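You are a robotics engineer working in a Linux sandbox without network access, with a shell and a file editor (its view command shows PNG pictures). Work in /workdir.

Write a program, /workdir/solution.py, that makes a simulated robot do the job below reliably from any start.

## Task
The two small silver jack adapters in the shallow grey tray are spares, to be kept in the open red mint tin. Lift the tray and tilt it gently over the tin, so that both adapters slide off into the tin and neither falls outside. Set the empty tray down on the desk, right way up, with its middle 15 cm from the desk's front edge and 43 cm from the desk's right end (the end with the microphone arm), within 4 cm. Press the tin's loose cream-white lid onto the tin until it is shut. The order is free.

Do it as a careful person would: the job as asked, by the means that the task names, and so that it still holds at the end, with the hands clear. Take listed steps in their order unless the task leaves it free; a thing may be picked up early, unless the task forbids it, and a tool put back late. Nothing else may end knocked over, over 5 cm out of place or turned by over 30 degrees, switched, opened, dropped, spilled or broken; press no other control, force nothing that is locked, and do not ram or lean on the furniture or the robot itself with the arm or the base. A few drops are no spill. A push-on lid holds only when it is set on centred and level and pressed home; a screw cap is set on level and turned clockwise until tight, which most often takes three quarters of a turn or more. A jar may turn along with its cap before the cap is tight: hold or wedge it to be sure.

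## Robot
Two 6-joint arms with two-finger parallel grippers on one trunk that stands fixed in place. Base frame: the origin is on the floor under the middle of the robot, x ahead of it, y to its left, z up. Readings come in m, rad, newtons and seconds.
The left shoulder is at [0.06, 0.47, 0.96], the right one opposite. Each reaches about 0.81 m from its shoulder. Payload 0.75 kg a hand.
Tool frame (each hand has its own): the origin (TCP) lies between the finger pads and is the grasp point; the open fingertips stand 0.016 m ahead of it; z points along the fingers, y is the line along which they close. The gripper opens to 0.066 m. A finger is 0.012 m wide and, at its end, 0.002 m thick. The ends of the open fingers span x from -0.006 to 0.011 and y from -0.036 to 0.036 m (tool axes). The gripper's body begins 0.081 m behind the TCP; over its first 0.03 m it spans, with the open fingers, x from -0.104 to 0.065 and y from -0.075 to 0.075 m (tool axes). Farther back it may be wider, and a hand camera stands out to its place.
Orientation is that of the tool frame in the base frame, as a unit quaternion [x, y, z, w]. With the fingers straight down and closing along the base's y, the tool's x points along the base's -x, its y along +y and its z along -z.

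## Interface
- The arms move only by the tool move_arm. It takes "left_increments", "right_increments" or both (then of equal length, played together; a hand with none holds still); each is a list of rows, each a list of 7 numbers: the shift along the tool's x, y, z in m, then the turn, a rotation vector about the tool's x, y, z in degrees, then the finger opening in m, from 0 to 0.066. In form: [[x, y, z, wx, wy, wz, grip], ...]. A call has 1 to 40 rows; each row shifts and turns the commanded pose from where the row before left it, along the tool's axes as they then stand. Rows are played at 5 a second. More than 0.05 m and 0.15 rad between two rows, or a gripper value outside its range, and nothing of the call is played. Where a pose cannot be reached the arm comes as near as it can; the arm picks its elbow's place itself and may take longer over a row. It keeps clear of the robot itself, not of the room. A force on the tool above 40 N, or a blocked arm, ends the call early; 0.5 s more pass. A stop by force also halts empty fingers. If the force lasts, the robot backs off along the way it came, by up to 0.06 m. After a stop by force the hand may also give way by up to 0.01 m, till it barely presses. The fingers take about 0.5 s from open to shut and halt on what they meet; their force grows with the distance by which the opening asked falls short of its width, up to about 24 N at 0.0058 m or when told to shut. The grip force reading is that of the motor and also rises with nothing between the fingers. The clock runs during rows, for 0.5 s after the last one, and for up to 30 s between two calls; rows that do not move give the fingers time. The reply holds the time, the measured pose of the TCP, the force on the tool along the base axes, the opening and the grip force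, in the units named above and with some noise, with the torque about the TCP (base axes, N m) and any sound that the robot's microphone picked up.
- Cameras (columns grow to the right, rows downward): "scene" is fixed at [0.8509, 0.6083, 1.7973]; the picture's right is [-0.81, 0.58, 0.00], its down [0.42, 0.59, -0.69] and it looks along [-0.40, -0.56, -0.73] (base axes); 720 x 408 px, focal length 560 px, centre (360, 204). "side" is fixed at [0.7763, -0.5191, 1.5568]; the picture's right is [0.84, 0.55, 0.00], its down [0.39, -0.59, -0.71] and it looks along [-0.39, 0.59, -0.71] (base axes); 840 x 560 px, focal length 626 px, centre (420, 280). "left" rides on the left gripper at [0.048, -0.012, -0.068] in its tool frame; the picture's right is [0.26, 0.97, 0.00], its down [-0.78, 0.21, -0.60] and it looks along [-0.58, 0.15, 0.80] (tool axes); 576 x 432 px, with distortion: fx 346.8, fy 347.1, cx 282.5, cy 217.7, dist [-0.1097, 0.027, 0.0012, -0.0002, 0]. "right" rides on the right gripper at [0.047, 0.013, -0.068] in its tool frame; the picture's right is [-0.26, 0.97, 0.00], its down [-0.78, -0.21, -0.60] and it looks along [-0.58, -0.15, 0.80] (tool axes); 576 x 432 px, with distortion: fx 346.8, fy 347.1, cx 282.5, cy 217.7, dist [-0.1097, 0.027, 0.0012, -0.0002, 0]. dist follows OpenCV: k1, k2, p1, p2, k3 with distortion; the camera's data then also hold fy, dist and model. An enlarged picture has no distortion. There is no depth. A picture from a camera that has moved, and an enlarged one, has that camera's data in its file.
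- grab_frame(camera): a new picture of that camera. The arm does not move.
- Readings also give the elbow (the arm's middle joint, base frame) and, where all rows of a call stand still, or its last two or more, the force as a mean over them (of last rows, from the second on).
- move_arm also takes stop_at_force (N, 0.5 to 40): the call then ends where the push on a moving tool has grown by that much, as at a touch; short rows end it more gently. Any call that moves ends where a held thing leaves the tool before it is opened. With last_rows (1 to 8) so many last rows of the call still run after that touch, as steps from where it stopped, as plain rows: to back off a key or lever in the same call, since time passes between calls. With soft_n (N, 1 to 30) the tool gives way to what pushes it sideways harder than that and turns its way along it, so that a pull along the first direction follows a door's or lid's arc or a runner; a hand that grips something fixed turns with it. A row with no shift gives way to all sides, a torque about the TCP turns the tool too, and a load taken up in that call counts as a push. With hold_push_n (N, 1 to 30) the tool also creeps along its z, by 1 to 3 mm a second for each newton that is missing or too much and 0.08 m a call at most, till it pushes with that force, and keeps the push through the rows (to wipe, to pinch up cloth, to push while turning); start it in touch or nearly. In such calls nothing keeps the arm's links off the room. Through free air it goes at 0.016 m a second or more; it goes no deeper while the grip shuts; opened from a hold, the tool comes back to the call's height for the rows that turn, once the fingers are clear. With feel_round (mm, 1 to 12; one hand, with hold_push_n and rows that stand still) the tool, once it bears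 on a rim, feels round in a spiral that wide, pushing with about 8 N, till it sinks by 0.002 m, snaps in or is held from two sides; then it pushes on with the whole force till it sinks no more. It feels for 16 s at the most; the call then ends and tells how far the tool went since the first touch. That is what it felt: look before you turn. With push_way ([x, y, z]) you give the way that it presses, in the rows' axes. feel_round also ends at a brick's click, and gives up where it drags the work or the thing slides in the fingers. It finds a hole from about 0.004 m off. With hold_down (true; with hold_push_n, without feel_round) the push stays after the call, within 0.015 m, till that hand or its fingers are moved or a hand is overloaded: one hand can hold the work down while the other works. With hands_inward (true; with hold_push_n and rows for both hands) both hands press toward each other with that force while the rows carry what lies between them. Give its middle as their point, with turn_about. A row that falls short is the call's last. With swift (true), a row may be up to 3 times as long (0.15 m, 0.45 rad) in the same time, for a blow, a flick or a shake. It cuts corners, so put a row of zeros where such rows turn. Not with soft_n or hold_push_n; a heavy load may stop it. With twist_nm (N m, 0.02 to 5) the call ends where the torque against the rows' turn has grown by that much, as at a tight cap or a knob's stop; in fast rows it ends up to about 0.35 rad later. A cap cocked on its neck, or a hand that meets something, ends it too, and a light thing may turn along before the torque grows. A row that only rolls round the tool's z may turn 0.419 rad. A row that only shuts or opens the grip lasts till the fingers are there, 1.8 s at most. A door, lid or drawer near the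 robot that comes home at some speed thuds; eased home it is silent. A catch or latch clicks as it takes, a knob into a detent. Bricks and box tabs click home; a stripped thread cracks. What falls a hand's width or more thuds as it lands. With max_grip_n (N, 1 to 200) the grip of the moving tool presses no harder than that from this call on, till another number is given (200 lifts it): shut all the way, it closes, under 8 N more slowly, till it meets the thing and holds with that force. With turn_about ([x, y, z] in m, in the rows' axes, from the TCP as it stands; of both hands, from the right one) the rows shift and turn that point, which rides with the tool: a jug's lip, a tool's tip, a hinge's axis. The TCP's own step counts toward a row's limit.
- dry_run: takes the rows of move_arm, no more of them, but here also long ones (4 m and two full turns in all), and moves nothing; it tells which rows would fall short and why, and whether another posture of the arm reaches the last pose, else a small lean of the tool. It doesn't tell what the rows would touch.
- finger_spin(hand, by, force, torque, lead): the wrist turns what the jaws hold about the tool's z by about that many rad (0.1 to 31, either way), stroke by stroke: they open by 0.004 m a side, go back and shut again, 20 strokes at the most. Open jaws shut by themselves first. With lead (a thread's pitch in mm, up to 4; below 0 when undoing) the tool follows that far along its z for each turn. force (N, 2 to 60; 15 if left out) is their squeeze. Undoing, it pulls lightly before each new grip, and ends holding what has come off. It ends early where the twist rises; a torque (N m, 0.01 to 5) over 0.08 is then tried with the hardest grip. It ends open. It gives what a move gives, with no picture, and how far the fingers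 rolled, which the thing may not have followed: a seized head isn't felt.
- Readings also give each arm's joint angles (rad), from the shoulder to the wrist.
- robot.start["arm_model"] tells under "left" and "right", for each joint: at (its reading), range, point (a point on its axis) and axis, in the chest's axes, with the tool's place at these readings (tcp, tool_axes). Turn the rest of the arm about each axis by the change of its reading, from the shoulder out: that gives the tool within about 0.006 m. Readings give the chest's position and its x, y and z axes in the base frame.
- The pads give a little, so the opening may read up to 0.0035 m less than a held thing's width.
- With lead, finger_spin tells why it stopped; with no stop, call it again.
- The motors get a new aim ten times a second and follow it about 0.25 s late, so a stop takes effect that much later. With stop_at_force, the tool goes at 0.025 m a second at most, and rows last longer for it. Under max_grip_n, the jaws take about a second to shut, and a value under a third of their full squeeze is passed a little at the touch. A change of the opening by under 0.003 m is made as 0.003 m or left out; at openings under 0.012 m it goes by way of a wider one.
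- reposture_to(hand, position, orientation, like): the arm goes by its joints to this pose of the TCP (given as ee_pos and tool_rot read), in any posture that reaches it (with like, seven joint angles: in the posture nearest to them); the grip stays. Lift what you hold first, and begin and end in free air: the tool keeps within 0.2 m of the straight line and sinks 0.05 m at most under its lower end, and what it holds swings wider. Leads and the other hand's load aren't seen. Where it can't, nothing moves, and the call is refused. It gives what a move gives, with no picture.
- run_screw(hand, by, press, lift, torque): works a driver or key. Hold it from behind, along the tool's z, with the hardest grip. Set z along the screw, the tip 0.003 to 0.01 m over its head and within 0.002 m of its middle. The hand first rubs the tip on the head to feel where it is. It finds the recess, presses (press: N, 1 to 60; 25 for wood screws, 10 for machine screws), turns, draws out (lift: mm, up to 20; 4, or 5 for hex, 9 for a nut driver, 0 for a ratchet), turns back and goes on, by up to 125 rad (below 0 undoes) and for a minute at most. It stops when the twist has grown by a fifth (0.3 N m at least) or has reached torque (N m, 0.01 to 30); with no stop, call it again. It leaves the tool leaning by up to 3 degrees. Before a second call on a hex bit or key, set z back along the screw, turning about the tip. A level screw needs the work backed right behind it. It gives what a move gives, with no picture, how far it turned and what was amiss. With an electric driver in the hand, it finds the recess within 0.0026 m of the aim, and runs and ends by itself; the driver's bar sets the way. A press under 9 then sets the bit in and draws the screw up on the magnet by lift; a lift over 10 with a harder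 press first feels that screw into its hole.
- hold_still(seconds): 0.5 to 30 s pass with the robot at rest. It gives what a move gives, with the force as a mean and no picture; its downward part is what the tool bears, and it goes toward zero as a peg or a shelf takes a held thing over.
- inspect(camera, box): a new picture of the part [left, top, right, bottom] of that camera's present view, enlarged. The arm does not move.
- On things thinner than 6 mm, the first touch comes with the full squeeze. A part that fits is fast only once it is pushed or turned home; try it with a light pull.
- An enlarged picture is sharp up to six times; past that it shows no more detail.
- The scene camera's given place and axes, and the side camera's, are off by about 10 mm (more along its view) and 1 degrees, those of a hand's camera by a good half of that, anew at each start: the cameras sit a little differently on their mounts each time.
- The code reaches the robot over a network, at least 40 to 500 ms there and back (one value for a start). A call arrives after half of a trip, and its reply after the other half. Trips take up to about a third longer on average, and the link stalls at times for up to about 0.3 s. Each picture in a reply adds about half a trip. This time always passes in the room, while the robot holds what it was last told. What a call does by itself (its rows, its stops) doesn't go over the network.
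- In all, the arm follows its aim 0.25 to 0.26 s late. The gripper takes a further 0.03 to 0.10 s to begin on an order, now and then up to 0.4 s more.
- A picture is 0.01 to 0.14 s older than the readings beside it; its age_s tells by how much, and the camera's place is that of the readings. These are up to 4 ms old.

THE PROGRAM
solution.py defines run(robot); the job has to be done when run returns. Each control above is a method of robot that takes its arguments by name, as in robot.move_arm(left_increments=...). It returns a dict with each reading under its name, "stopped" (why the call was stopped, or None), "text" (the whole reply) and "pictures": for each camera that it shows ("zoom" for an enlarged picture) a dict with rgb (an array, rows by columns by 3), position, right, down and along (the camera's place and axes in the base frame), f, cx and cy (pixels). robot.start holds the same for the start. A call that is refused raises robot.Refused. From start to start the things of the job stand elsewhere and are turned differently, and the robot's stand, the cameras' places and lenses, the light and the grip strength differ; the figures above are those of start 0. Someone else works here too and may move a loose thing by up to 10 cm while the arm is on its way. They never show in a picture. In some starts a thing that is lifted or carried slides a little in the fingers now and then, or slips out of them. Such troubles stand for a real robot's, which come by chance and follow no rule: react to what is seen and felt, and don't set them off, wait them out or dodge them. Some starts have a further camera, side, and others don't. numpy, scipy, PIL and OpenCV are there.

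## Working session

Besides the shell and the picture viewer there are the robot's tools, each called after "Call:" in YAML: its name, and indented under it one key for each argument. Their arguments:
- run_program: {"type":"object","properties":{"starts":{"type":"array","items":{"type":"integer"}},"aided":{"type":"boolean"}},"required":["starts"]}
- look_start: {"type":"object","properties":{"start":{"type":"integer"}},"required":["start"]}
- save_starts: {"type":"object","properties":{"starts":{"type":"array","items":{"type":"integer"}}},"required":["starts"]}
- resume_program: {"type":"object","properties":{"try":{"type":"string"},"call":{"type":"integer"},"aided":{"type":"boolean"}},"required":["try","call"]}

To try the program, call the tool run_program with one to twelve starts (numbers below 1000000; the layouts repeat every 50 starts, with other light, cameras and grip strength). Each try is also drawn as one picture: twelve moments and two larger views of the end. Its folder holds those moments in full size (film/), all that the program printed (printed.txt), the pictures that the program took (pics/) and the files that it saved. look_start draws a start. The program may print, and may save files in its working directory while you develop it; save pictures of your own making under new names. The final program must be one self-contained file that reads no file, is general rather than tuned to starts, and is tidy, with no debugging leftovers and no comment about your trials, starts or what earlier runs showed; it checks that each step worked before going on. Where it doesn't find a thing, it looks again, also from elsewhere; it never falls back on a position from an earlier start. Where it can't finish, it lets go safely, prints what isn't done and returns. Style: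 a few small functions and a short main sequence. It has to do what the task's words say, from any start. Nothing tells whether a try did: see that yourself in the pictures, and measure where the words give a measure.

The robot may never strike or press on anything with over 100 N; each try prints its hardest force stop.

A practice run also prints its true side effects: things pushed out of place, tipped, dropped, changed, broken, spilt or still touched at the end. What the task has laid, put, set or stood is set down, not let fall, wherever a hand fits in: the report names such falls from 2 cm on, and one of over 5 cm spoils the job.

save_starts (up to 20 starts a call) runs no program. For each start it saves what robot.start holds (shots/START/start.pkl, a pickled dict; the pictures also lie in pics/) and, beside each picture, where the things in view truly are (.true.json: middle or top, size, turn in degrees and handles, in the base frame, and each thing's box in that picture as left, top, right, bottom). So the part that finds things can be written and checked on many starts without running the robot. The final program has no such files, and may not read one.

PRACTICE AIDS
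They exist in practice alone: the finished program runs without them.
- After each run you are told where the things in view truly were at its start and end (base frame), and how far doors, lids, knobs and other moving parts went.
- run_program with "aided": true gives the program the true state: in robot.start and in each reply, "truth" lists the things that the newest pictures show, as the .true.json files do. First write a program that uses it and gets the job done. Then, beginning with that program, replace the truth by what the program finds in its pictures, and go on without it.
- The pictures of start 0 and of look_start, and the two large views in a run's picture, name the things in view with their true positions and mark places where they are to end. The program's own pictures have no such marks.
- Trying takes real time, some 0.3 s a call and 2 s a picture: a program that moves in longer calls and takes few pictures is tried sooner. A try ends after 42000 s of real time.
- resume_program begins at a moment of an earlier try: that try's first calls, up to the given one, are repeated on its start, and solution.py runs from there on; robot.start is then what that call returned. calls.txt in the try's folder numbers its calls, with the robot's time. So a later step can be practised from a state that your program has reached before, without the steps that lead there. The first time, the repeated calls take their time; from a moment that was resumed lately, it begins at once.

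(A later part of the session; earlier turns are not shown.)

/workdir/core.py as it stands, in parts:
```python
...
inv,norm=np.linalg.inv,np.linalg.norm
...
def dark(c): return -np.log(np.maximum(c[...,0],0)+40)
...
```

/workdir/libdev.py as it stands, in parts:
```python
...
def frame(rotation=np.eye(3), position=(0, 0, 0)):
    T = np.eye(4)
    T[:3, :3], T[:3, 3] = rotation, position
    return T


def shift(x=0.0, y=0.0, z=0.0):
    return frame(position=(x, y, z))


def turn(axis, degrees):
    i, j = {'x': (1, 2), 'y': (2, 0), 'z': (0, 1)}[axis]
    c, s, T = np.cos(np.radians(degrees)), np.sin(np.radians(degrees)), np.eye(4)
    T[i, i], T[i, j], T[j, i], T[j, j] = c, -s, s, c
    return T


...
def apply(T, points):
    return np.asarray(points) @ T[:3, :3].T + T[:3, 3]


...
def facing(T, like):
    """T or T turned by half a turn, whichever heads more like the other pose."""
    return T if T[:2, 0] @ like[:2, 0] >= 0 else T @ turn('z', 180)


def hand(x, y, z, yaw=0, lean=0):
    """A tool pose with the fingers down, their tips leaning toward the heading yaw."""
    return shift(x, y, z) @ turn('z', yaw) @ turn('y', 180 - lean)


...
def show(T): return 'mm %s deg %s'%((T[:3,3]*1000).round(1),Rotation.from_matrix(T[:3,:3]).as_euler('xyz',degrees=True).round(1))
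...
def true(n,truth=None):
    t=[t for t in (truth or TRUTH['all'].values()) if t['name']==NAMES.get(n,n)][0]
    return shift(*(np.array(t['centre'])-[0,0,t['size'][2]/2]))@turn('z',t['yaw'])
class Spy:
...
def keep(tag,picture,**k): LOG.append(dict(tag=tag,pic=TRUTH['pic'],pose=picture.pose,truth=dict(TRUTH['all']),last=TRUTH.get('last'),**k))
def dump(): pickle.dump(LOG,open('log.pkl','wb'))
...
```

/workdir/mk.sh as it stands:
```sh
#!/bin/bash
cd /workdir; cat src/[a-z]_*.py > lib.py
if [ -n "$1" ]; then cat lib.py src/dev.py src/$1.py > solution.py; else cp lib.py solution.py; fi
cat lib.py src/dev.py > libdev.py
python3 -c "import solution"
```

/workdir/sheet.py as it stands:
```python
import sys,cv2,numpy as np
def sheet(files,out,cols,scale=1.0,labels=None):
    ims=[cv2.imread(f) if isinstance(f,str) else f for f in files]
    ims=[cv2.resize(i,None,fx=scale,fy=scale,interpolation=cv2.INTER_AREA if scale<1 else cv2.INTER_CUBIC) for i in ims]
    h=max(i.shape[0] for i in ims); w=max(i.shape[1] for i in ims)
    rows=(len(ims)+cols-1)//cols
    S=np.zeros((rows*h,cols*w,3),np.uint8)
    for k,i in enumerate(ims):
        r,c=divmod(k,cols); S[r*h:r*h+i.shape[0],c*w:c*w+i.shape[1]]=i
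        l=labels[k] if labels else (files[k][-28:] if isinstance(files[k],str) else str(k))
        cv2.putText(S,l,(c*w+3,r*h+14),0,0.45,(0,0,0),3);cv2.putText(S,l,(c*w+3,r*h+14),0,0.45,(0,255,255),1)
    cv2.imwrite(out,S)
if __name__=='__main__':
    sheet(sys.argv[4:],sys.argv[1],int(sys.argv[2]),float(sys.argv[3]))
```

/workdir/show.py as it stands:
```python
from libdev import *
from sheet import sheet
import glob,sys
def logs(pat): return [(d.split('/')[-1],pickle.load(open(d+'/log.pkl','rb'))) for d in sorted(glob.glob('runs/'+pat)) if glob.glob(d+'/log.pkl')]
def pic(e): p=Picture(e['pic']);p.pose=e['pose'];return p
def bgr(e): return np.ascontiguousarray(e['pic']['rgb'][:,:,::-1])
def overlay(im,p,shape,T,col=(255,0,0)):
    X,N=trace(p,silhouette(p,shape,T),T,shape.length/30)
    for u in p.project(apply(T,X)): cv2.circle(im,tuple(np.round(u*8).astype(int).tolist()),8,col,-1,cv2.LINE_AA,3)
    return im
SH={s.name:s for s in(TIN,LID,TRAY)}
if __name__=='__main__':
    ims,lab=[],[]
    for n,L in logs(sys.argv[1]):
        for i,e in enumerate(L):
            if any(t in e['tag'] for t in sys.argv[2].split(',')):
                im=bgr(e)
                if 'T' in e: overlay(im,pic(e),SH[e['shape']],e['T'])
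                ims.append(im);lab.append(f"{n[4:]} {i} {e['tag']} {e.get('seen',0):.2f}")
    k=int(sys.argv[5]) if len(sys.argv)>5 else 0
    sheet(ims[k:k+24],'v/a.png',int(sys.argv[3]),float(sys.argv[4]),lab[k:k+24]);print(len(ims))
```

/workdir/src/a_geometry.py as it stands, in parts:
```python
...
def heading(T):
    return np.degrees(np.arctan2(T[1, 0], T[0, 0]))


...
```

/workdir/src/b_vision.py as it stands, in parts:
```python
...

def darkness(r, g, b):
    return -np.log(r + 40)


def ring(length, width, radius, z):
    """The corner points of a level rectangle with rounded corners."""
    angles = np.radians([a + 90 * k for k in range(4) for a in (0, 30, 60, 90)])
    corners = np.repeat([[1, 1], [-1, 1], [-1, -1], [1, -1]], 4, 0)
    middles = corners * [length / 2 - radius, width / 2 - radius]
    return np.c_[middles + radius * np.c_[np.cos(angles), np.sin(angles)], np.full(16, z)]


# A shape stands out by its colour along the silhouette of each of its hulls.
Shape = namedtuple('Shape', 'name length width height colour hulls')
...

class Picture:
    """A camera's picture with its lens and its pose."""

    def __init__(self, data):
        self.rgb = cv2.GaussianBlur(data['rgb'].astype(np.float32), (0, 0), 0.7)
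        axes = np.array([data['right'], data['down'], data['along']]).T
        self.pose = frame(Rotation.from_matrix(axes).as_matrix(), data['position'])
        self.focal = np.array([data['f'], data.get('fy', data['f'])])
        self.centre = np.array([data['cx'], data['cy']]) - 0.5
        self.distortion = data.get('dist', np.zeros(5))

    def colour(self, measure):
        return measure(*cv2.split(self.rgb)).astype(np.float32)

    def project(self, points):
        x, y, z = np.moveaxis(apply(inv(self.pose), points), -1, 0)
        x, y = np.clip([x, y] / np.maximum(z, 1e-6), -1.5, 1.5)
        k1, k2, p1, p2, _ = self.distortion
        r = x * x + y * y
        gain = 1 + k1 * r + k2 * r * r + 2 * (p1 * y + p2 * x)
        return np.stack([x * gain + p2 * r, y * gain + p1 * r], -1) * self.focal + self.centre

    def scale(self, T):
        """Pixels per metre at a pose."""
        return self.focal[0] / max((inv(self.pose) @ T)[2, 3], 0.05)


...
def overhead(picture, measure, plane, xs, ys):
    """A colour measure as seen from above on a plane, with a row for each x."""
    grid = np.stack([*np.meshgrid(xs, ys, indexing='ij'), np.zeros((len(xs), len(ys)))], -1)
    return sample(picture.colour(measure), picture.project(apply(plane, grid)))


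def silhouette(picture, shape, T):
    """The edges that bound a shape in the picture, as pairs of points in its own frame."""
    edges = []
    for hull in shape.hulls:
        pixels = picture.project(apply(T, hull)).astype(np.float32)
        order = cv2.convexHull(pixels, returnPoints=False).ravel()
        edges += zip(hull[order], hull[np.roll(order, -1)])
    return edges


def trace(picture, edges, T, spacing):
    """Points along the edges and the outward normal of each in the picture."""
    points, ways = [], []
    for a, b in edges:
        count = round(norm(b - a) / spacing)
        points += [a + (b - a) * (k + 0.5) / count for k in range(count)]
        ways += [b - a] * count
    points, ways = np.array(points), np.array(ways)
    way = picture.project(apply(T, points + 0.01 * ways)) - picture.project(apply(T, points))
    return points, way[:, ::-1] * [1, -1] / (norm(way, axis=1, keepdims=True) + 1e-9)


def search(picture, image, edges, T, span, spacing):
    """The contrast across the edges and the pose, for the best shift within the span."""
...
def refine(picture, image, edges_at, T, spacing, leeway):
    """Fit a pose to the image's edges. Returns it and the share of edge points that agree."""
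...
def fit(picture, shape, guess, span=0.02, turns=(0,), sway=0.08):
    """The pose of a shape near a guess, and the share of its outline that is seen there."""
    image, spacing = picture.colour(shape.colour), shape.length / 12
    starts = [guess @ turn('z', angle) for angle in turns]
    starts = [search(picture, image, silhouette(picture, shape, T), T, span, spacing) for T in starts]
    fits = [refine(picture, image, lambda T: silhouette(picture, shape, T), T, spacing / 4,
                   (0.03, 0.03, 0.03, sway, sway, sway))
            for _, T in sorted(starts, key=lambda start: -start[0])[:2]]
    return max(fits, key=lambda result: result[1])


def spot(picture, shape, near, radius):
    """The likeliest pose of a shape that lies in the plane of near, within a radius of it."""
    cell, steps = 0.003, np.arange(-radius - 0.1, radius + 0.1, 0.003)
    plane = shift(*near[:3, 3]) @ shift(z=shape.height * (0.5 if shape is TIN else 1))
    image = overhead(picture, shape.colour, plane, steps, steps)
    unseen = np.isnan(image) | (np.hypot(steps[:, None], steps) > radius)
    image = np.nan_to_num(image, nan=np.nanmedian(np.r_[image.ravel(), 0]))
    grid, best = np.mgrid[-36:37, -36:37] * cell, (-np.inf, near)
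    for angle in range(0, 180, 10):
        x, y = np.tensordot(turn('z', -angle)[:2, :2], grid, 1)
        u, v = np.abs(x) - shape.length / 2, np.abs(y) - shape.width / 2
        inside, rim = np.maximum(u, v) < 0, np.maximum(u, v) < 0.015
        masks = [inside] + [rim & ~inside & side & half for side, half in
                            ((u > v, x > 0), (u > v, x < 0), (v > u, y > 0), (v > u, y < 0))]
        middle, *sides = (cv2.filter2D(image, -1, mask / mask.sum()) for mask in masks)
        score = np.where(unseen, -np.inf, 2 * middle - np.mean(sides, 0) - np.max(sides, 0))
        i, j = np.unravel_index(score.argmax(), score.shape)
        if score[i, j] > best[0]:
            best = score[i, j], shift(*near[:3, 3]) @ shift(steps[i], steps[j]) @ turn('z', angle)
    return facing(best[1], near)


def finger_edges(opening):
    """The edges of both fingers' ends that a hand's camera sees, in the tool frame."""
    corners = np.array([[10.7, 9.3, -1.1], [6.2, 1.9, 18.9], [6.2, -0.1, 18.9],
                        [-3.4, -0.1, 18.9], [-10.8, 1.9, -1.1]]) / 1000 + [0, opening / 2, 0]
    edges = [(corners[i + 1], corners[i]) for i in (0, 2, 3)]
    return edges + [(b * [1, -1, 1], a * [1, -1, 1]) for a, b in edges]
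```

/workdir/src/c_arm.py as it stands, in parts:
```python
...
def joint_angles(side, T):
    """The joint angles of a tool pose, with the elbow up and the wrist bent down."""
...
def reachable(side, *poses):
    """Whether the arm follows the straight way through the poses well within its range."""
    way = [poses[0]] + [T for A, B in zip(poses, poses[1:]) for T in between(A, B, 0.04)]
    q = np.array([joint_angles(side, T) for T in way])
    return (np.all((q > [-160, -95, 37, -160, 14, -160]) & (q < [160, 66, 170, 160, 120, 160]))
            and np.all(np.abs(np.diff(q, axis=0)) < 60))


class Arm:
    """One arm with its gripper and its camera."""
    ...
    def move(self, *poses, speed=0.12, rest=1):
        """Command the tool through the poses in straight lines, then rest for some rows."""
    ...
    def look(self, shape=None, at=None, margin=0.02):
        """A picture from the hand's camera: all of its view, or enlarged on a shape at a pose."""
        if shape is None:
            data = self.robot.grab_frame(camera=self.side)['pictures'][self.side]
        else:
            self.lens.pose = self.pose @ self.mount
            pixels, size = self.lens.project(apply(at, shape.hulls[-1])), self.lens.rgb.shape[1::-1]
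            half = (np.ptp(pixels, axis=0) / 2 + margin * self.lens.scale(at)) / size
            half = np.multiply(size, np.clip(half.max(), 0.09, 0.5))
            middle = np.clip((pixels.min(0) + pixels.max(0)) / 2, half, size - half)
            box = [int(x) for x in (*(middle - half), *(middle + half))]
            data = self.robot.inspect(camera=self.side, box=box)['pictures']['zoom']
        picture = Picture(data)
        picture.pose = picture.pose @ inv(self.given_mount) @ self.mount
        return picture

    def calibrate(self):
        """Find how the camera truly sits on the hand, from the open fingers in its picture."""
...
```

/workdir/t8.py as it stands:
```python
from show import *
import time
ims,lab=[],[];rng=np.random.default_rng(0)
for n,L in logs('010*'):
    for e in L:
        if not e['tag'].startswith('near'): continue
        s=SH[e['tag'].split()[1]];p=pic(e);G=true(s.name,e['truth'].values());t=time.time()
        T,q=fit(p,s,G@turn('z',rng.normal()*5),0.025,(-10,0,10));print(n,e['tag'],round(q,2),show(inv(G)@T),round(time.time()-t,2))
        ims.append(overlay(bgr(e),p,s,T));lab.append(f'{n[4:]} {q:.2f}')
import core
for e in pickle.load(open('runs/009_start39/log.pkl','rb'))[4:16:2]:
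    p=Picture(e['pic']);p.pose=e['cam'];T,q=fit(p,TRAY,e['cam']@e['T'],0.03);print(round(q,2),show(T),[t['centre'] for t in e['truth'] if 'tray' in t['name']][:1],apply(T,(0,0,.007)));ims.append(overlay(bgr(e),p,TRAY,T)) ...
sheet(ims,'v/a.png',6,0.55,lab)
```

View /workdir/v/a.png

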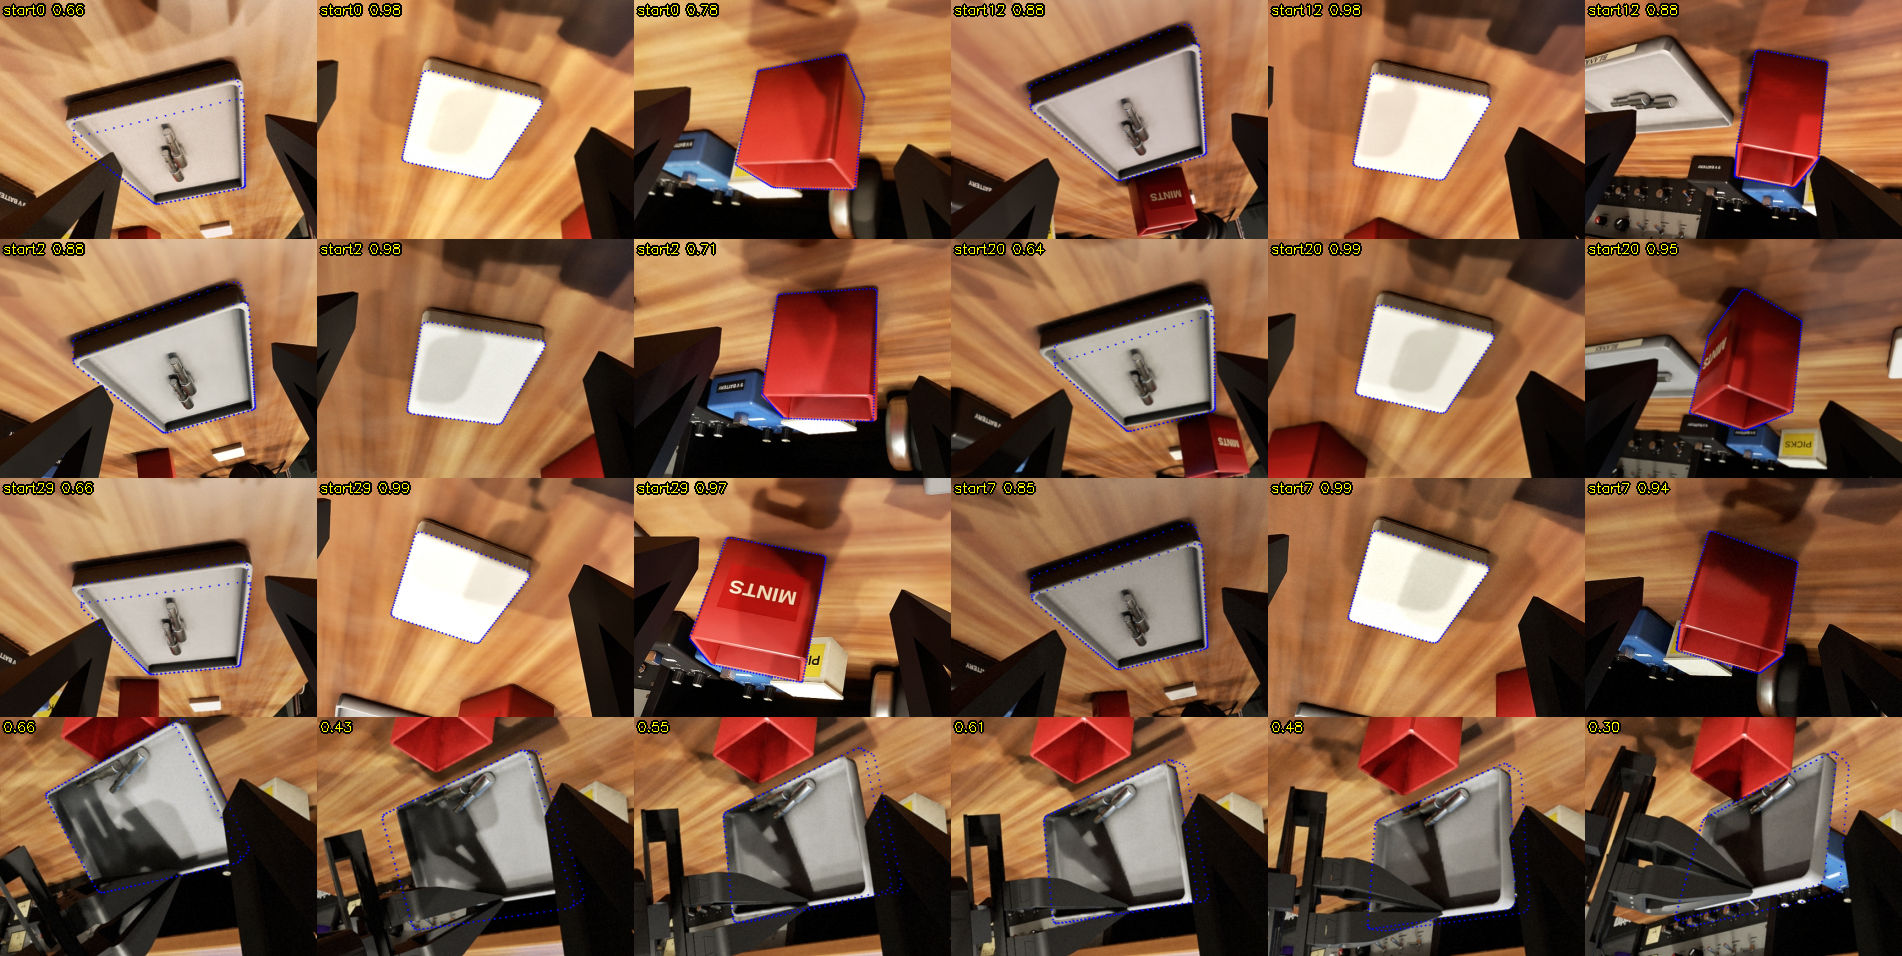

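```bash
cd /workdir; python3 - <<'E'
s=open('src/b_vision.py').read()
a=s.index("# A shape stands");b=s.index("class Picture")
s=s[:a]+'''# A shape stands out by its colour along the silhouette of one of its hulls. The tray has
# four, since its long and its short outer walls may each be lit or dark.
Shape = namedtuple('Shape', 'name length width height colour hulls')
TIN = Shape('tin', 0.065, 0.05, 0.07, redness,
            [np.r_[ring(0.065, 0.05, 0.003, 0), ring(0.065, 0.05, 0.003, 0.07)]])
LID = Shape('lid', 0.068, 0.053, 0.012, whiteness, [ring(0.068, 0.053, 0.003, 0.012)])
TRAY = Shape('tray', 0.15, 0.1, 0.014, greyness,
             [np.r_[ring(0.15, 0.1, 0.005, 0.014), ring(length, width, 0.005, 0)]
              for length, width in product((0.15, 0.1), (0.1, 0.05))])


'''+s[b:]
a=s.index("def silhouette");b=s.index("def trace")
s=s[:a]+'''def silhouette(picture, hull, T):
    """The edges that bound a hull in the picture, as pairs of points in its own frame."""
    pixels = picture.project(apply(T, hull)).astype(np.float32)
    order = cv2.convexHull(pixels, returnPoints=False).ravel()
    return list(zip(hull[order], hull[np.roll(order, -1)]))


'''+s[b:]
a=s.index("    starts = [guess @ turn");b=s.index("def spot")
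s=s[:a]+'''    fits = []
    for hull in shape.hulls:
        starts = [search(picture, image, silhouette(picture, hull, T), T, span, spacing)
                  for T in (guess @ turn('z', angle) for angle in turns)]
        fits += [refine(picture, image, lambda T: silhouette(picture, hull, T), start, spacing / 4,
                        (0.03, 0.03, 0.03, sway, sway, sway))
                 for _, start in sorted(starts, key=lambda start: -start[0])[:2]]
    return max(fits, key=lambda result: result[1])


'''+s[b:]
open('src/b_vision.py','w').write(s)
s=open('src/c_arm.py').read().replace('shape.hulls[-1]','shape.hulls[0]')
s+='''    def aimed(self, eye, target):
        """The pose that puts the camera at eye, with the target in the middle of its picture."""
        x, y, z = np.subtract(target, eye)
        camera = (shift(*eye) @ turn('z', np.degrees(np.arctan2(y, x)))
                  @ turn('y', np.degrees(np.arctan2(np.hypot(x, y), z))) @ turn('z', 90))
        return camera @ inv(self.mount)


'''
s=s.replace("@ grasp\n\n\n    def aimed","@ grasp\n\n    def aimed")
open('src/c_arm.py','w').write(s)
s=open('show.py').read().replace('silhouette(p,shape,T)','silhouette(p,shape.hulls[0],T)').replace("cv2.LINE_AA,3)\n","cv2.LINE_AA,3)\n    if shape is TRAY:\n        for u in p.project(apply(T,trace(p,silhouette(p,ring(.15,.1,.005,.014),T),T,.005)[0])): cv2.circle(im,tuple(np.round(u*8).astype(int).tolist()),8,(0,200,0),-1,cv2.LINE_AA,3)\n")
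open('show.py','w').write(s)
E
cat > src/exp6.py <<'E'
def run(robot):
    robot=Spy(robot);L,R=Arm(robot,'left'),Arm(robot,'right')
    tin,lid,tray=true('tin'),true('lid'),facing(true('tray'),turn('z',90));y=tray[1,3]
    R.move(hand(0.19,-0.2,1.1,-22,5));L.move(hand(0.25,0.22,1.06,-15,0));R.calibrate();L.calibrate()
    R.opening=0
    for eye,tgt in(((0.11,y-.235,1.17),(0.51,y-.235,.8)),((0.12,y-.15,1.17),(0.49,y-.3,.8))):
        T=R.aimed(eye,tgt);assert reachable('right',R.pose,T)
        R.move(T,rest=3);keep('wide right',R.look());keep('far tray',R.look(TRAY,tray,0.035))
    L.move(L.aimed((0.2,0.08,1.15),(0.5,0.06,0.8)));keep('wide left',L.look());keep('far tin',L.look(TIN,tin,0.035));keep('far lid',L.look(LID,lid,0.035))
    dump()
E
./mk.sh exp6; python3 t8.py | grep -v "lid\|tin"; python3 -c "
from libdev import *
class W: start=pickle.load(open('shots/0/start.pkl','rb'))
R=Arm(W,'right');L=Arm(W,'left')
for y in(-.18,-.08):
  for eye,tgt in(((0.11,y-.235,1.17),(0.51,y-.235,.8)),((0.12,y-.15,1.17),(0.49,y-.3,.8))):
    T=R.aimed(eye,tgt);print(show(T),joint_angles('right',T),reachable('right',hand(0.19,-0.2,1.1,-22,5),T),apply(T,(-.104,0,-.1)))
T=L.aimed((0.2,0.08,1.15),(0.5,0.06,0.8));print(show(T),joint_angles('left',T))
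"
```

```text
010_start0 near tray 0.74 mm [-13.    8.8   9. ] deg [-0.1 -0.2 -1.7] 0.25
010_start12 near tray 1.0 mm [  0.5  -3.1 -16.1] deg [ 3.8 -3.1  2.8] 0.34
010_start2 near tray 0.98 mm [-2.4 -0.1 -5.8] deg [ 3.  -0.9  1.7] 0.25
010_start20 near tray 0.92 mm [ -3. -11.  -6.] deg [-2.7 -0.6  2.6] 0.25
010_start29 near tray 0.96 mm [-3.7  4.9 -1.1] deg [-4.6  0.9 -5.3] 0.25
010_start7 near tray 0.99 mm [-4.  -3.6 -2.8] deg [ 0.7 -0.   2. ] 0.24
0.71 mm [439.    6.1 897.3] deg [-40.5  -1.7  86.3] [[0.439, 0.011, 0.909]] [0.4345 0.0062 0.9026]
0.68 mm [453.9  11.8 912.8] deg [-57.1  -0.4  84.1] [[0.452, 0.011, 0.922]] [0.448  0.0124 0.9166]
0.59 mm [445.9  19.5 914.4] deg [-72.    1.5  82.6] [[0.447, 0.009, 0.918]] [0.4393 0.0204 0.9165]
0.68 mm [453.3   8.1 913.3] deg [-70.8  -1.2  84.7] [[0.452, 0.007, 0.92]] [0.4467 0.0086 0.9156]
0.66 mm [443.2  18.2 915.7] deg [-79.7  -3.7  86. ] [[0.444, 0.013, 0.917]] [0.4363 0.0186 0.917 ]
0.57 mm [423.9  19.  911.6] deg [-92.1  -2.7  83.6] [[0.431, 0.01, 0.903]] [0.4169 0.0198 0.9114]
mm [ 171.5 -415.5 1111.9] deg [-177.2   10.2 -164.9] [ 36.2236 -49.0913 118.1978  -6.4354 102.2597  19.5432] True [ 0.2519 -0.3887  1.2287]
mm [ 176.8 -353.5 1111.8] deg [-177.2   10.2  173. ] [ 57.5603 -37.6526 113.266  -10.6352 102.3114  62.3281] True [ 0.2614 -0.359   1.2285]
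mm [ 171.5 -315.5 1111.9] deg [-177.2   10.2 -164.9] [ 64.2315 -34.4471 111.4674  -9.6659  98.2578  47.6073] True [ 0.2519 -0.2887  1.2287]
mm [ 176.8 -253.5 1111.8] deg [-177.2   10.2  173. ] [ 70.2146 -20.9186 101.9129 -10.6845  99.3242  75.7384] True [ 0.2614 -0.259   1.2285]
mm [ 253.6   76.8 1085.8] deg [179.    3.8 161.3] [-65.354   15.1121  65.0554   3.468   97.8874 -46.1844]
```

Call:
run_program:
  starts: [0,20,33,9]
  aided: true

```text
start 0: the program ran to its end; ended at 17 s after 14 calls; force stops 0; side effects: none; picture: runs/011_start0/film.png
truly, at the start (base frame, m): badge blank tray middle [0.5, -0.18, 0.807], turned -90.0 degrees; mint tin middle [0.623, 0.044, 0.835], turned 93.0 degrees; jack adapter middle [0.5, -0.196, 0.809], turned -90.0 degrees; jack adapter middle [0.509, -0.171, 0.809], turned -90.0 degrees; studio desk top [0.52, -0.01, 0.8], turned -90.0 degrees; microphone boom middle [0.522, -0.336, 1.223], turned to 45.0 degrees (shut -5.0, open 45.0); mint tin lid middle [0.5, 0.1, 0.806], turned -90.0 degrees; headphones middle [0.521, 0.344, 0.842], turned -70.0 degrees
truly, at the end (base frame, m): badge blank tray middle [0.5, -0.18, 0.807], turned -90.0 degrees; mint tin middle [0.623, 0.044, 0.835], turned 93.0 degrees; jack adapter middle [0.5, -0.196, 0.809], turned -90.0 degrees; jack adapter middle [0.509, -0.171, 0.809], turned -90.0 degrees; studio desk top [0.52, -0.01, 0.8], turned -90.0 degrees; microphone boom middle [0.522, -0.336, 1.223], turned to 45.0 degrees (shut -5.0, open 45.0); microphone arm middle [0.394, -0.629, 0.965], turned to -20.0 degrees (shut -20.0, open 80.0); mint tin lid middle [0.5, 0.1, 0.806], turned -90.0 degrees; headphones middle [0.521, 0.344, 0.842],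 turned -70.0 degrees; space bar middle [0.367, 0.11, 0.678], slid to -0.0 (shut 0.0, open 0.002); right alt key middle [0.367, 0.034, 0.678], slid to -0.0 (shut 0.0, open 0.002); right control key middle [0.367, 0.004, 0.678], slid to -0.0 (shut 0.0, open 0.002); function key middle [0.367, 0.182, 0.678], slid to -0.0 (shut 0.0, open 0.002)
truly, parts that move: microphone boom turns from -5 (shut) to 45 (open) degrees: 45 at the start, 45 to 45 on the way, 45 at the end; left alt key slides from 0 (shut) to 2 (open) mm: -0 at the start, -0 to -0 on the way, -0 at the end; left control key slides from 0 (shut) to 2 (open) mm: -0 at the start, -0 to -0 on the way, -0 at the end; function key slides from 0 (shut) to 2 (open) mm: -0 at the start, -0 to -0 on the way, -0 at the end; space bar slides from 0 (shut) to 2 (open) mm: -0 at the start, -0 to -0 on the way, -0 at the end; right alt key slides from 0 (shut) to 2 (open) mm: -0 at the start, -0 to -0 on the way, -0 at the end; right control key slides from 0 (shut) to 2 (open) mm: -0 at the start, -0 to -0 on the way, -0 at the end; microphone arm turns from -20 (shut) to 80 (open) degrees: -20 at the start, -20 to -20 on the way, -20 at the end

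start 20: the program ran to its end; ended at 13 s after 14 calls; force stops 0; side effects: none; picture: runs/011_start20/film.png
truly, at the start (base frame, m): badge blank tray middle [0.4, -0.08, 0.807], turned -90.0 degrees; mint tin middle [0.358, 0.068, 0.835], turned -51.0 degrees; jack adapter middle [0.4, -0.096, 0.809], turned -90.0 degrees; jack adapter middle [0.409, -0.071, 0.809], turned -90.0 degrees; studio desk top [0.42, 0.09, 0.8], turned -90.0 degrees; microphone boom middle [0.422, -0.236, 1.223], turned to 45.0 degrees (shut -5.0, open 45.0); mint tin lid middle [0.4, 0.2, 0.806], turned -90.0 degrees; gate pedal footswitch middle [0.566, -0.092, 0.847], slid to -0.0 (shut 0.0, open 0.004); preamp power switch middle [0.632, -0.19, 0.911], turned to 38.0 degrees (shut 0.0, open 38.0); headphones middle [0.421, 0.444, 0.842], turned -70.0 degrees; chorus pedal footswitch middle [0.596, -0.017, 0.847], slid to -0.0 (shut 0.0, open 0.004)
truly, at the end (base frame, m): badge blank tray middle [0.4, -0.08, 0.807], turned -90.0 degrees; mint tin middle [0.358, 0.068, 0.835], turned -51.0 degrees; jack adapter middle [0.4, -0.096, 0.809], turned -90.0 degrees; jack adapter middle [0.409, -0.071, 0.809], turned -90.0 degrees; studio desk top [0.42, 0.09, 0.8], turned -90.0 degrees; microphone boom middle [0.422, -0.236, 1.223], turned to 45.0 degrees (shut -5.0, open 45.0); mint tin lid middle [0.4, 0.2, 0.806], turned -90.0 degrees; microphone arm middle [0.294, -0.529, 0.965], turned to -20.0 degrees (shut -20.0, open 80.0); chorus pedal footswitch middle [0.596, -0.017, 0.847], slid to -0.0 (shut 0.0, open 0.004); gate pedal footswitch middle [0.566, -0.092, 0.847], slid to -0.0 (shut 0.0, open 0.004); computer keyboard middle [0.309, 0.17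, 0.667], turned -90.0 degrees; pick box lid middle [0.62, 0.065, 0.849], turned -78.0 degrees
truly, parts that move: microphone boom turns from -5 (shut) to 45 (open) degrees: 45 at the start, 45 to 45 on the way, 45 at the end; gate pedal footswitch slides from 0 (shut) to 4 (open) mm: -0 at the start, -0 to -0 on the way, -0 at the end; preamp power switch turns from 0 (shut) to 38 (open) degrees: 38 at the start, 38 to 38 on the way, 38 at the end; chorus pedal footswitch slides from 0 (shut) to 4 (open) mm: -0 at the start, -0 to -0 on the way, -0 at the end; microphone arm turns from -20 (shut) to 80 (open) degrees: -20 at the start, -20 to -20 on the way, -20 at the end; space bar slides from 0 (shut) to 2 (open) mm: -0 at the start, -0 to -0 on the way, -0 at the end; right alt key slides from 0 (shut) to 2 (open) mm: -0 at the start, -0 to -0 on the way, -0 at the end; right control key slides from 0 (shut) to 2 (open) mm: -0 at the start, -0 to -0 on the way, -0 at the end

start 33: the program ran to its end; ended at 14 s after 14 calls; force stops 0; side effects: none; picture: runs/011_start33/film.png
truly, at the start (base frame, m): badge blank tray middle [0.45, -0.08, 0.807], turned -90.0 degrees; mint tin middle [0.404, 0.107, 0.835], turned -16.0 degrees; jack adapter middle [0.45, -0.096, 0.809], turned -90.0 degrees; jack adapter middle [0.459, -0.071, 0.809], turned -90.0 degrees; studio desk top [0.47, 0.09, 0.8], turned -90.0 degrees; microphone boom middle [0.472, -0.236, 1.223], turned to 45.0 degrees (shut -5.0, open 45.0); mint tin lid middle [0.45, 0.2, 0.806], turned -90.0 degrees; headphones middle [0.471, 0.445, 0.842], turned -70.0 degrees; gate pedal footswitch middle [0.616, -0.092, 0.847], slid to -0.0 (shut 0.0, open 0.004)
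truly, at the end (base frame, m): badge blank tray middle [0.45, -0.08, 0.807], turned -90.0 degrees; mint tin middle [0.404, 0.107, 0.835], turned -16.0 degrees; jack adapter middle [0.45, -0.096, 0.809], turned -90.0 degrees; jack adapter middle [0.459, -0.071, 0.809], turned -90.0 degrees; studio desk top [0.47, 0.09, 0.8], turned -90.0 degrees; microphone boom middle [0.472, -0.236, 1.223], turned to 45.0 degrees (shut -5.0, open 45.0); microphone arm middle [0.345, -0.529, 0.965], turned to -20.0 degrees (shut -20.0, open 80.0); mint tin lid middle [0.45, 0.2, 0.806], turned -90.0 degrees; left arrow key middle [0.317, 0.048, 0.678], slid to -0.0 (shut 0.0, open 0.002); right control key middle [0.317, 0.104, 0.678], slid to -0.0 (shut 0.0, open 0.002); down arrow key middle [0.317, 0.028, 0.678], slid to -0.0 (shut 0.0, open 0.002); right arrow key middle [0.317, 0.009, 0.678], slid to -0.0 (shut 0.0, open 0.002); right alt key middle [0.317, 0.134, 0.678], slid to -0.0 (shut 0.0, open 0.002); space bar middle [0.317, 0.21, 0.678], slid to -0.0 (shut 0.0, open 0.002)
truly, parts that move: microphone boom turns from -5 (shut) to 45 (open) degrees: 45 at the start, 45 to 45 on the way, 45 at the end; gate pedal footswitch slides from 0 (shut) to 4 (open) mm: -0 at the start, -0 to -0 on the way, -0 at the end; microphone arm turns from -20 (shut) to 80 (open) degrees: -20 at the start, -20 to -20 on the way, -20 at the end; space bar slides from 0 (shut) to 2 (open) mm: -0 at the start, -0 to -0 on the way, -0 at the end; function key slides from 0 (shut) to 2 (open) mm: -0 at the start, -0 to -0 on the way, -0 at the end; right alt key slides from 0 (shut) to 2 (open) mm: -0 at the start, -0 to -0 on the way, -0 at the end; left alt key slides from 0 (shut) to 2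 (open) mm: -0 at the start, -0 to -0 on the way, -0 at the end; right control key slides from 0 (shut) to 2 (open) mm: -0 at the start, -0 to -0 on the way, -0 at the end

start 9: the program ran to its end; ended at 13 s after 14 calls; force stops 0; side effects: none; picture: runs/011_start9/film.png
truly, at the start (base frame, m): badge blank tray middle [0.5, -0.18, 0.807], turned -90.0 degrees; mint tin middle [0.574, 0.057, 0.835], turned 99.0 degrees; jack adapter middle [0.5, -0.196, 0.809], turned -90.0 degrees; jack adapter middle [0.509, -0.171, 0.809], turned -90.0 degrees; studio desk top [0.52, -0.01, 0.8], turned -90.0 degrees; microphone boom middle [0.522, -0.336, 1.223], turned to 45.0 degrees (shut -5.0, open 45.0); mint tin lid middle [0.5, 0.1, 0.806], turned -90.0 degrees; headphones middle [0.521, 0.344, 0.842], turned -70.0 degrees
truly, at the end (base frame, m): badge blank tray middle [0.5, -0.18, 0.807], turned -90.0 degrees; mint tin middle [0.574, 0.057, 0.835], turned 99.0 degrees; jack adapter middle [0.5, -0.196, 0.809], turned -90.0 degrees; jack adapter middle [0.509, -0.171, 0.809], turned -90.0 degrees; studio desk top [0.52, -0.01, 0.8], turned -90.0 degrees; microphone boom middle [0.522, -0.336, 1.223], turned to 45.0 degrees (shut -5.0, open 45.0); mint tin lid middle [0.5, 0.1, 0.806], turned -90.0 degrees; microphone arm middle [0.394, -0.629, 0.965], turned to -20.0 degrees (shut -20.0, open 80.0); space bar middle [0.367, 0.11, 0.678], slid to -0.0 (shut 0.0, open 0.002); headphones middle [0.521, 0.344, 0.842], turned -70.0 degrees; right alt key middle [0.367, 0.034, 0.678], slid to -0.0 (shut 0.0, open 0.002); right control key middle [0.367, 0.004, 0.678], slid to -0.0 (shut 0.0, open 0.002); function key middle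 [0.367, 0.182, 0.678], slid to -0.0 (shut 0.0, open 0.002); right shift key middle [0.391, -0.006, 0.678], slid to -0.0 (shut 0.0, open 0.002); left arrow key middle [0.367, -0.052, 0.678], slid to -0.0 (shut 0.0, open 0.002)
truly, parts that move: microphone boom turns from -5 (shut) to 45 (open) degrees: 45 at the start, 45 to 45 on the way, 45 at the end; left alt key slides from 0 (shut) to 2 (open) mm: -0 at the start, -0 to -0 on the way, -0 at the end; left control key slides from 0 (shut) to 2 (open) mm: -0 at the start, -0 to -0 on the way, -0 at the end; function key slides from 0 (shut) to 2 (open) mm: -0 at the start, -0 to -0 on the way, -0 at the end; space bar slides from 0 (shut) to 2 (open) mm: -0 at the start, -0 to -0 on the way, -0 at the end; right alt key slides from 0 (shut) to 2 (open) mm: -0 at the start, -0 to -0 on the way, -0 at the end; right control key slides from 0 (shut) to 2 (open) mm: -0 at the start, -0 to -0 on the way, -0 at the end; n key slides from 0 (shut) to 2 (open) mm: -0 at the start, -0 to -0 on the way, -0 at the end
```

```bash
cd /workdir; python3 show.py '011*' 'wide' 3 0.75
```

```text
12
```

View /workdir/v/a.png

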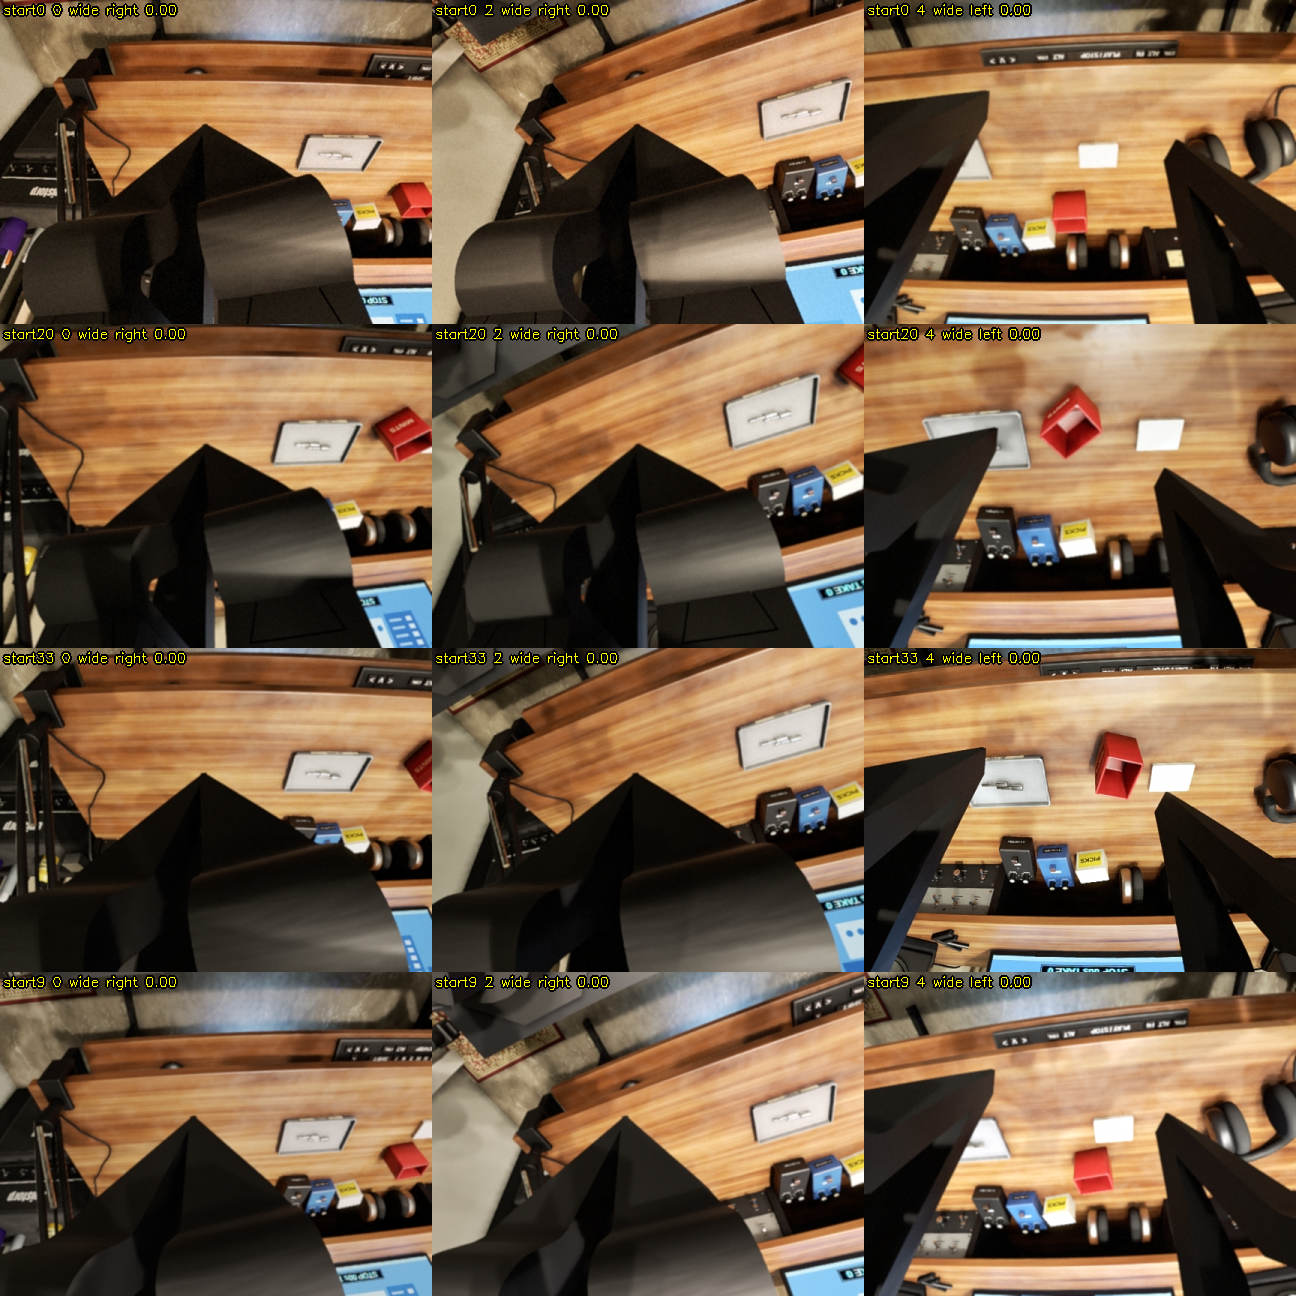

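```bash
cd /workdir; python3 - <<'E'
s=open('src/b_vision.py').read()
s=s.replace('''def darkness(''','''def woodiness(r, g, b):
    return (r - b) / 255


def darkness(''')
s=s.replace('''def finger_edges''','''def desk_corner(picture, tray):
    """The desk's front right corner, x pointing away, seen in the plane that the tray lies on."""
    plane = tray @ turn('z', -heading(tray))
    xs, ys = np.arange(-0.35, 0.3, 0.002), np.arange(-0.75, 0.1, 0.002)
    front = end = (-np.inf, 0, 0)
    views = {angle: overhead(picture, woodiness, plane @ turn('z', angle), xs, ys)
             for angle in np.arange(-9, 9.1, 0.5)}
    for angle, view in views.items():
        rise = np.nan_to_num(view[4:] - view[:-4])[:, ys > -0.35].mean(1)
        front = max(front, *zip(rise, [angle] * len(rise), xs[2:-2]))
    band = (xs > front[2] + 0.07) & (xs < front[2] + 0.3)
    for angle in np.clip(front[1] + np.arange(-2, 2.1, 0.5), -9, 9):
        rise = np.nan_to_num(views[angle][:, 6:] - views[angle][:, :-6])[band].mean(0)
        end = max(end, *zip(rise, [angle] * len(rise), ys[3:-3]))
    return plane @ turn('z', front[1]) @ shift(front[2], end[2]), front, end


def finger_edges''')
open('src/b_vision.py','w').write(s)
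E
./mk.sh; cat > t9.py <<'E'
from show import *
import time
ims,lab=[],[]
for n,L in logs('011*'):
    for i in(0,2):
        w,z=pic(L[i]),pic(L[i+1]);G=true('tray',L[i]['truth'].values());t=time.time()
        S=spot(w,TRAY,shift(.45,-.13,.8),.25);T,q=fit(z,TRAY,S,0.025,(-6,0,6));t1=time.time()-t
        C,f,e=desk_corner(w,T);print(n,'spot',(S-G)[:2,3]*1000,round(heading(S)),round(q,2),show(inv(G)@T),'|',(inv(C)@T)[:2,3],np.array([f,e]).ravel(),round(t1,1),round(time.time()-t,1))
        ims.append(overlay(bgr(L[i+1]),z,TRAY,T));lab.append(f'{n[4:]} {q:.2f}')
        if i==0:
            xs,ys=np.arange(-.1,.5,.0015),np.arange(-.1,.75,.0015);o=np.nan_to_num(overhead(w,woodiness,C,xs,ys))*400;o=cv2.cvtColor(o.clip(0,255).astype(np.uint8),cv2.COLOR_GRAY2BGR);o[67,::3]=o[::3,67]=(0,0,255);ims.append(o);lab.append('')
    w=pic(L[4])
    for s,j,near in((TIN,5,shift(.47,.05,.8)),(LID,6,shift(.45,.12,.8))):
        G=true(s.name,L[j]['truth'].values());t=time.time();S=spot(w,s,near,.25);T,q=fit(pic(L[j]),s,S,0.025,range(0,180,15) if s is TIN else(-10,0,10));print('  ',s.name,(S-G)[:2,3]*1000,round(q,2),show(inv(G)@facing(T,G)),round(time.time()-t,1))
sheet(ims,'v/a.png',6,0.55,lab)
E
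python3 t9.py
```

```text
011_start0 spot [-16.  27.] 80 0.92 mm [-39.6  -0.6 -12.4] deg [   1.2   -2.7 -179.4] | [0.234 0.552] [ 0.3228  0.5    -0.234   0.228   1.5    -0.552 ] 0.5 1.2
011_start0 spot [-34.  15.] 90 0.95 mm [-23.8 -13.2 -18.9] deg [   3.3   -2.7 -179.1] | [0.23  0.548] [ 0.2237  0.5    -0.23    0.1927 -1.     -0.548 ] 0.6 1.3
   tin [25. -8.] 0.85 mm [ -3.9   3.9 -17.7] deg [ 0.8 -0.4 -1.4] 0.5
   lid [-19.  -3.] 1.0 mm [  1.8  -5.6 -15.7] deg [-0.6  0.1 -1. ] 0.4
011_start20 spot [ -9. -43.] 90 0.93 mm [ 25.9  19.7 -32. ] deg [  0.2   4.1 178.7] | [0.204 0.548] [ 0.1846 -1.     -0.204   0.2496  1.     -0.548 ] 0.6 1.2
011_start20 spot [  0. -40.] 90 1.0 mm [ 35.4  11.1 -13.3] deg [  0.5   3.3 179.2] | [0.196 0.534] [ 0.1131 -1.     -0.196   0.2473 -1.5    -0.534 ] 0.6 1.2
   tin [ 17. -11.] 1.0 mm [ 3.2  1.2 -9.3] deg [-0.1  0.3 -1. ] 0.7
   lid [ 261. -142.] 0.0 mm [165.  230.   -4.1] deg [ 0.  0. -0.] 0.4
011_start33 spot [-47. -19.] 90 0.83 mm [ -2.3 -17.  -34.1] deg [  3.8   1.1 179.6] | [0.218 0.538] [ 0.2654  0.     -0.218   0.243   1.5    -0.538 ] 0.6 1.2
011_start33 spot [-44. -19.] 90 0.91 mm [  7.3 -16.9 -31. ] deg [  4.6  -0.  179.9] | [0.216 0.544] [ 0.0993  0.     -0.216   0.2422 -0.5    -0.544 ] 0.6 1.2
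   tin [16. 22.] 1.0 mm [-11.6  21.1 -15.1] deg [1.  3.3 0.7] 0.4
   lid [ 226. -112.] 0.0 mm [135.1 195.1  -4.2] deg [ 0.  0. -0.] 0.4
011_start9 spot [ 14. -15.] 90 0.92 mm [  3.5  31.1 -12.6] deg [  -2.6    3.1 -179.5] | [0.238 0.552] [ 0.3043  1.     -0.238   0.1908  1.5    -0.552 ] 0.5 1.1
011_start9 spot [35.  3.] 80 0.96 mm [-1.2 31.4  5.6] deg [  -2.7    1.8 -178.5] | [ 0.232 -0.082] [ 0.3373  1.     -0.232   0.1552  3.      0.082 ] 0.6 1.2
   tin [29. 33.] 0.79 mm [ 31.9 -18.5 -27.4] deg [ 4.  -3.8  6.1] 0.5
   lid [-16.  27.] 1.0 mm [-28.8  -2.4 -13.7] deg [-0.2  1.4  3.9] 0.4
```

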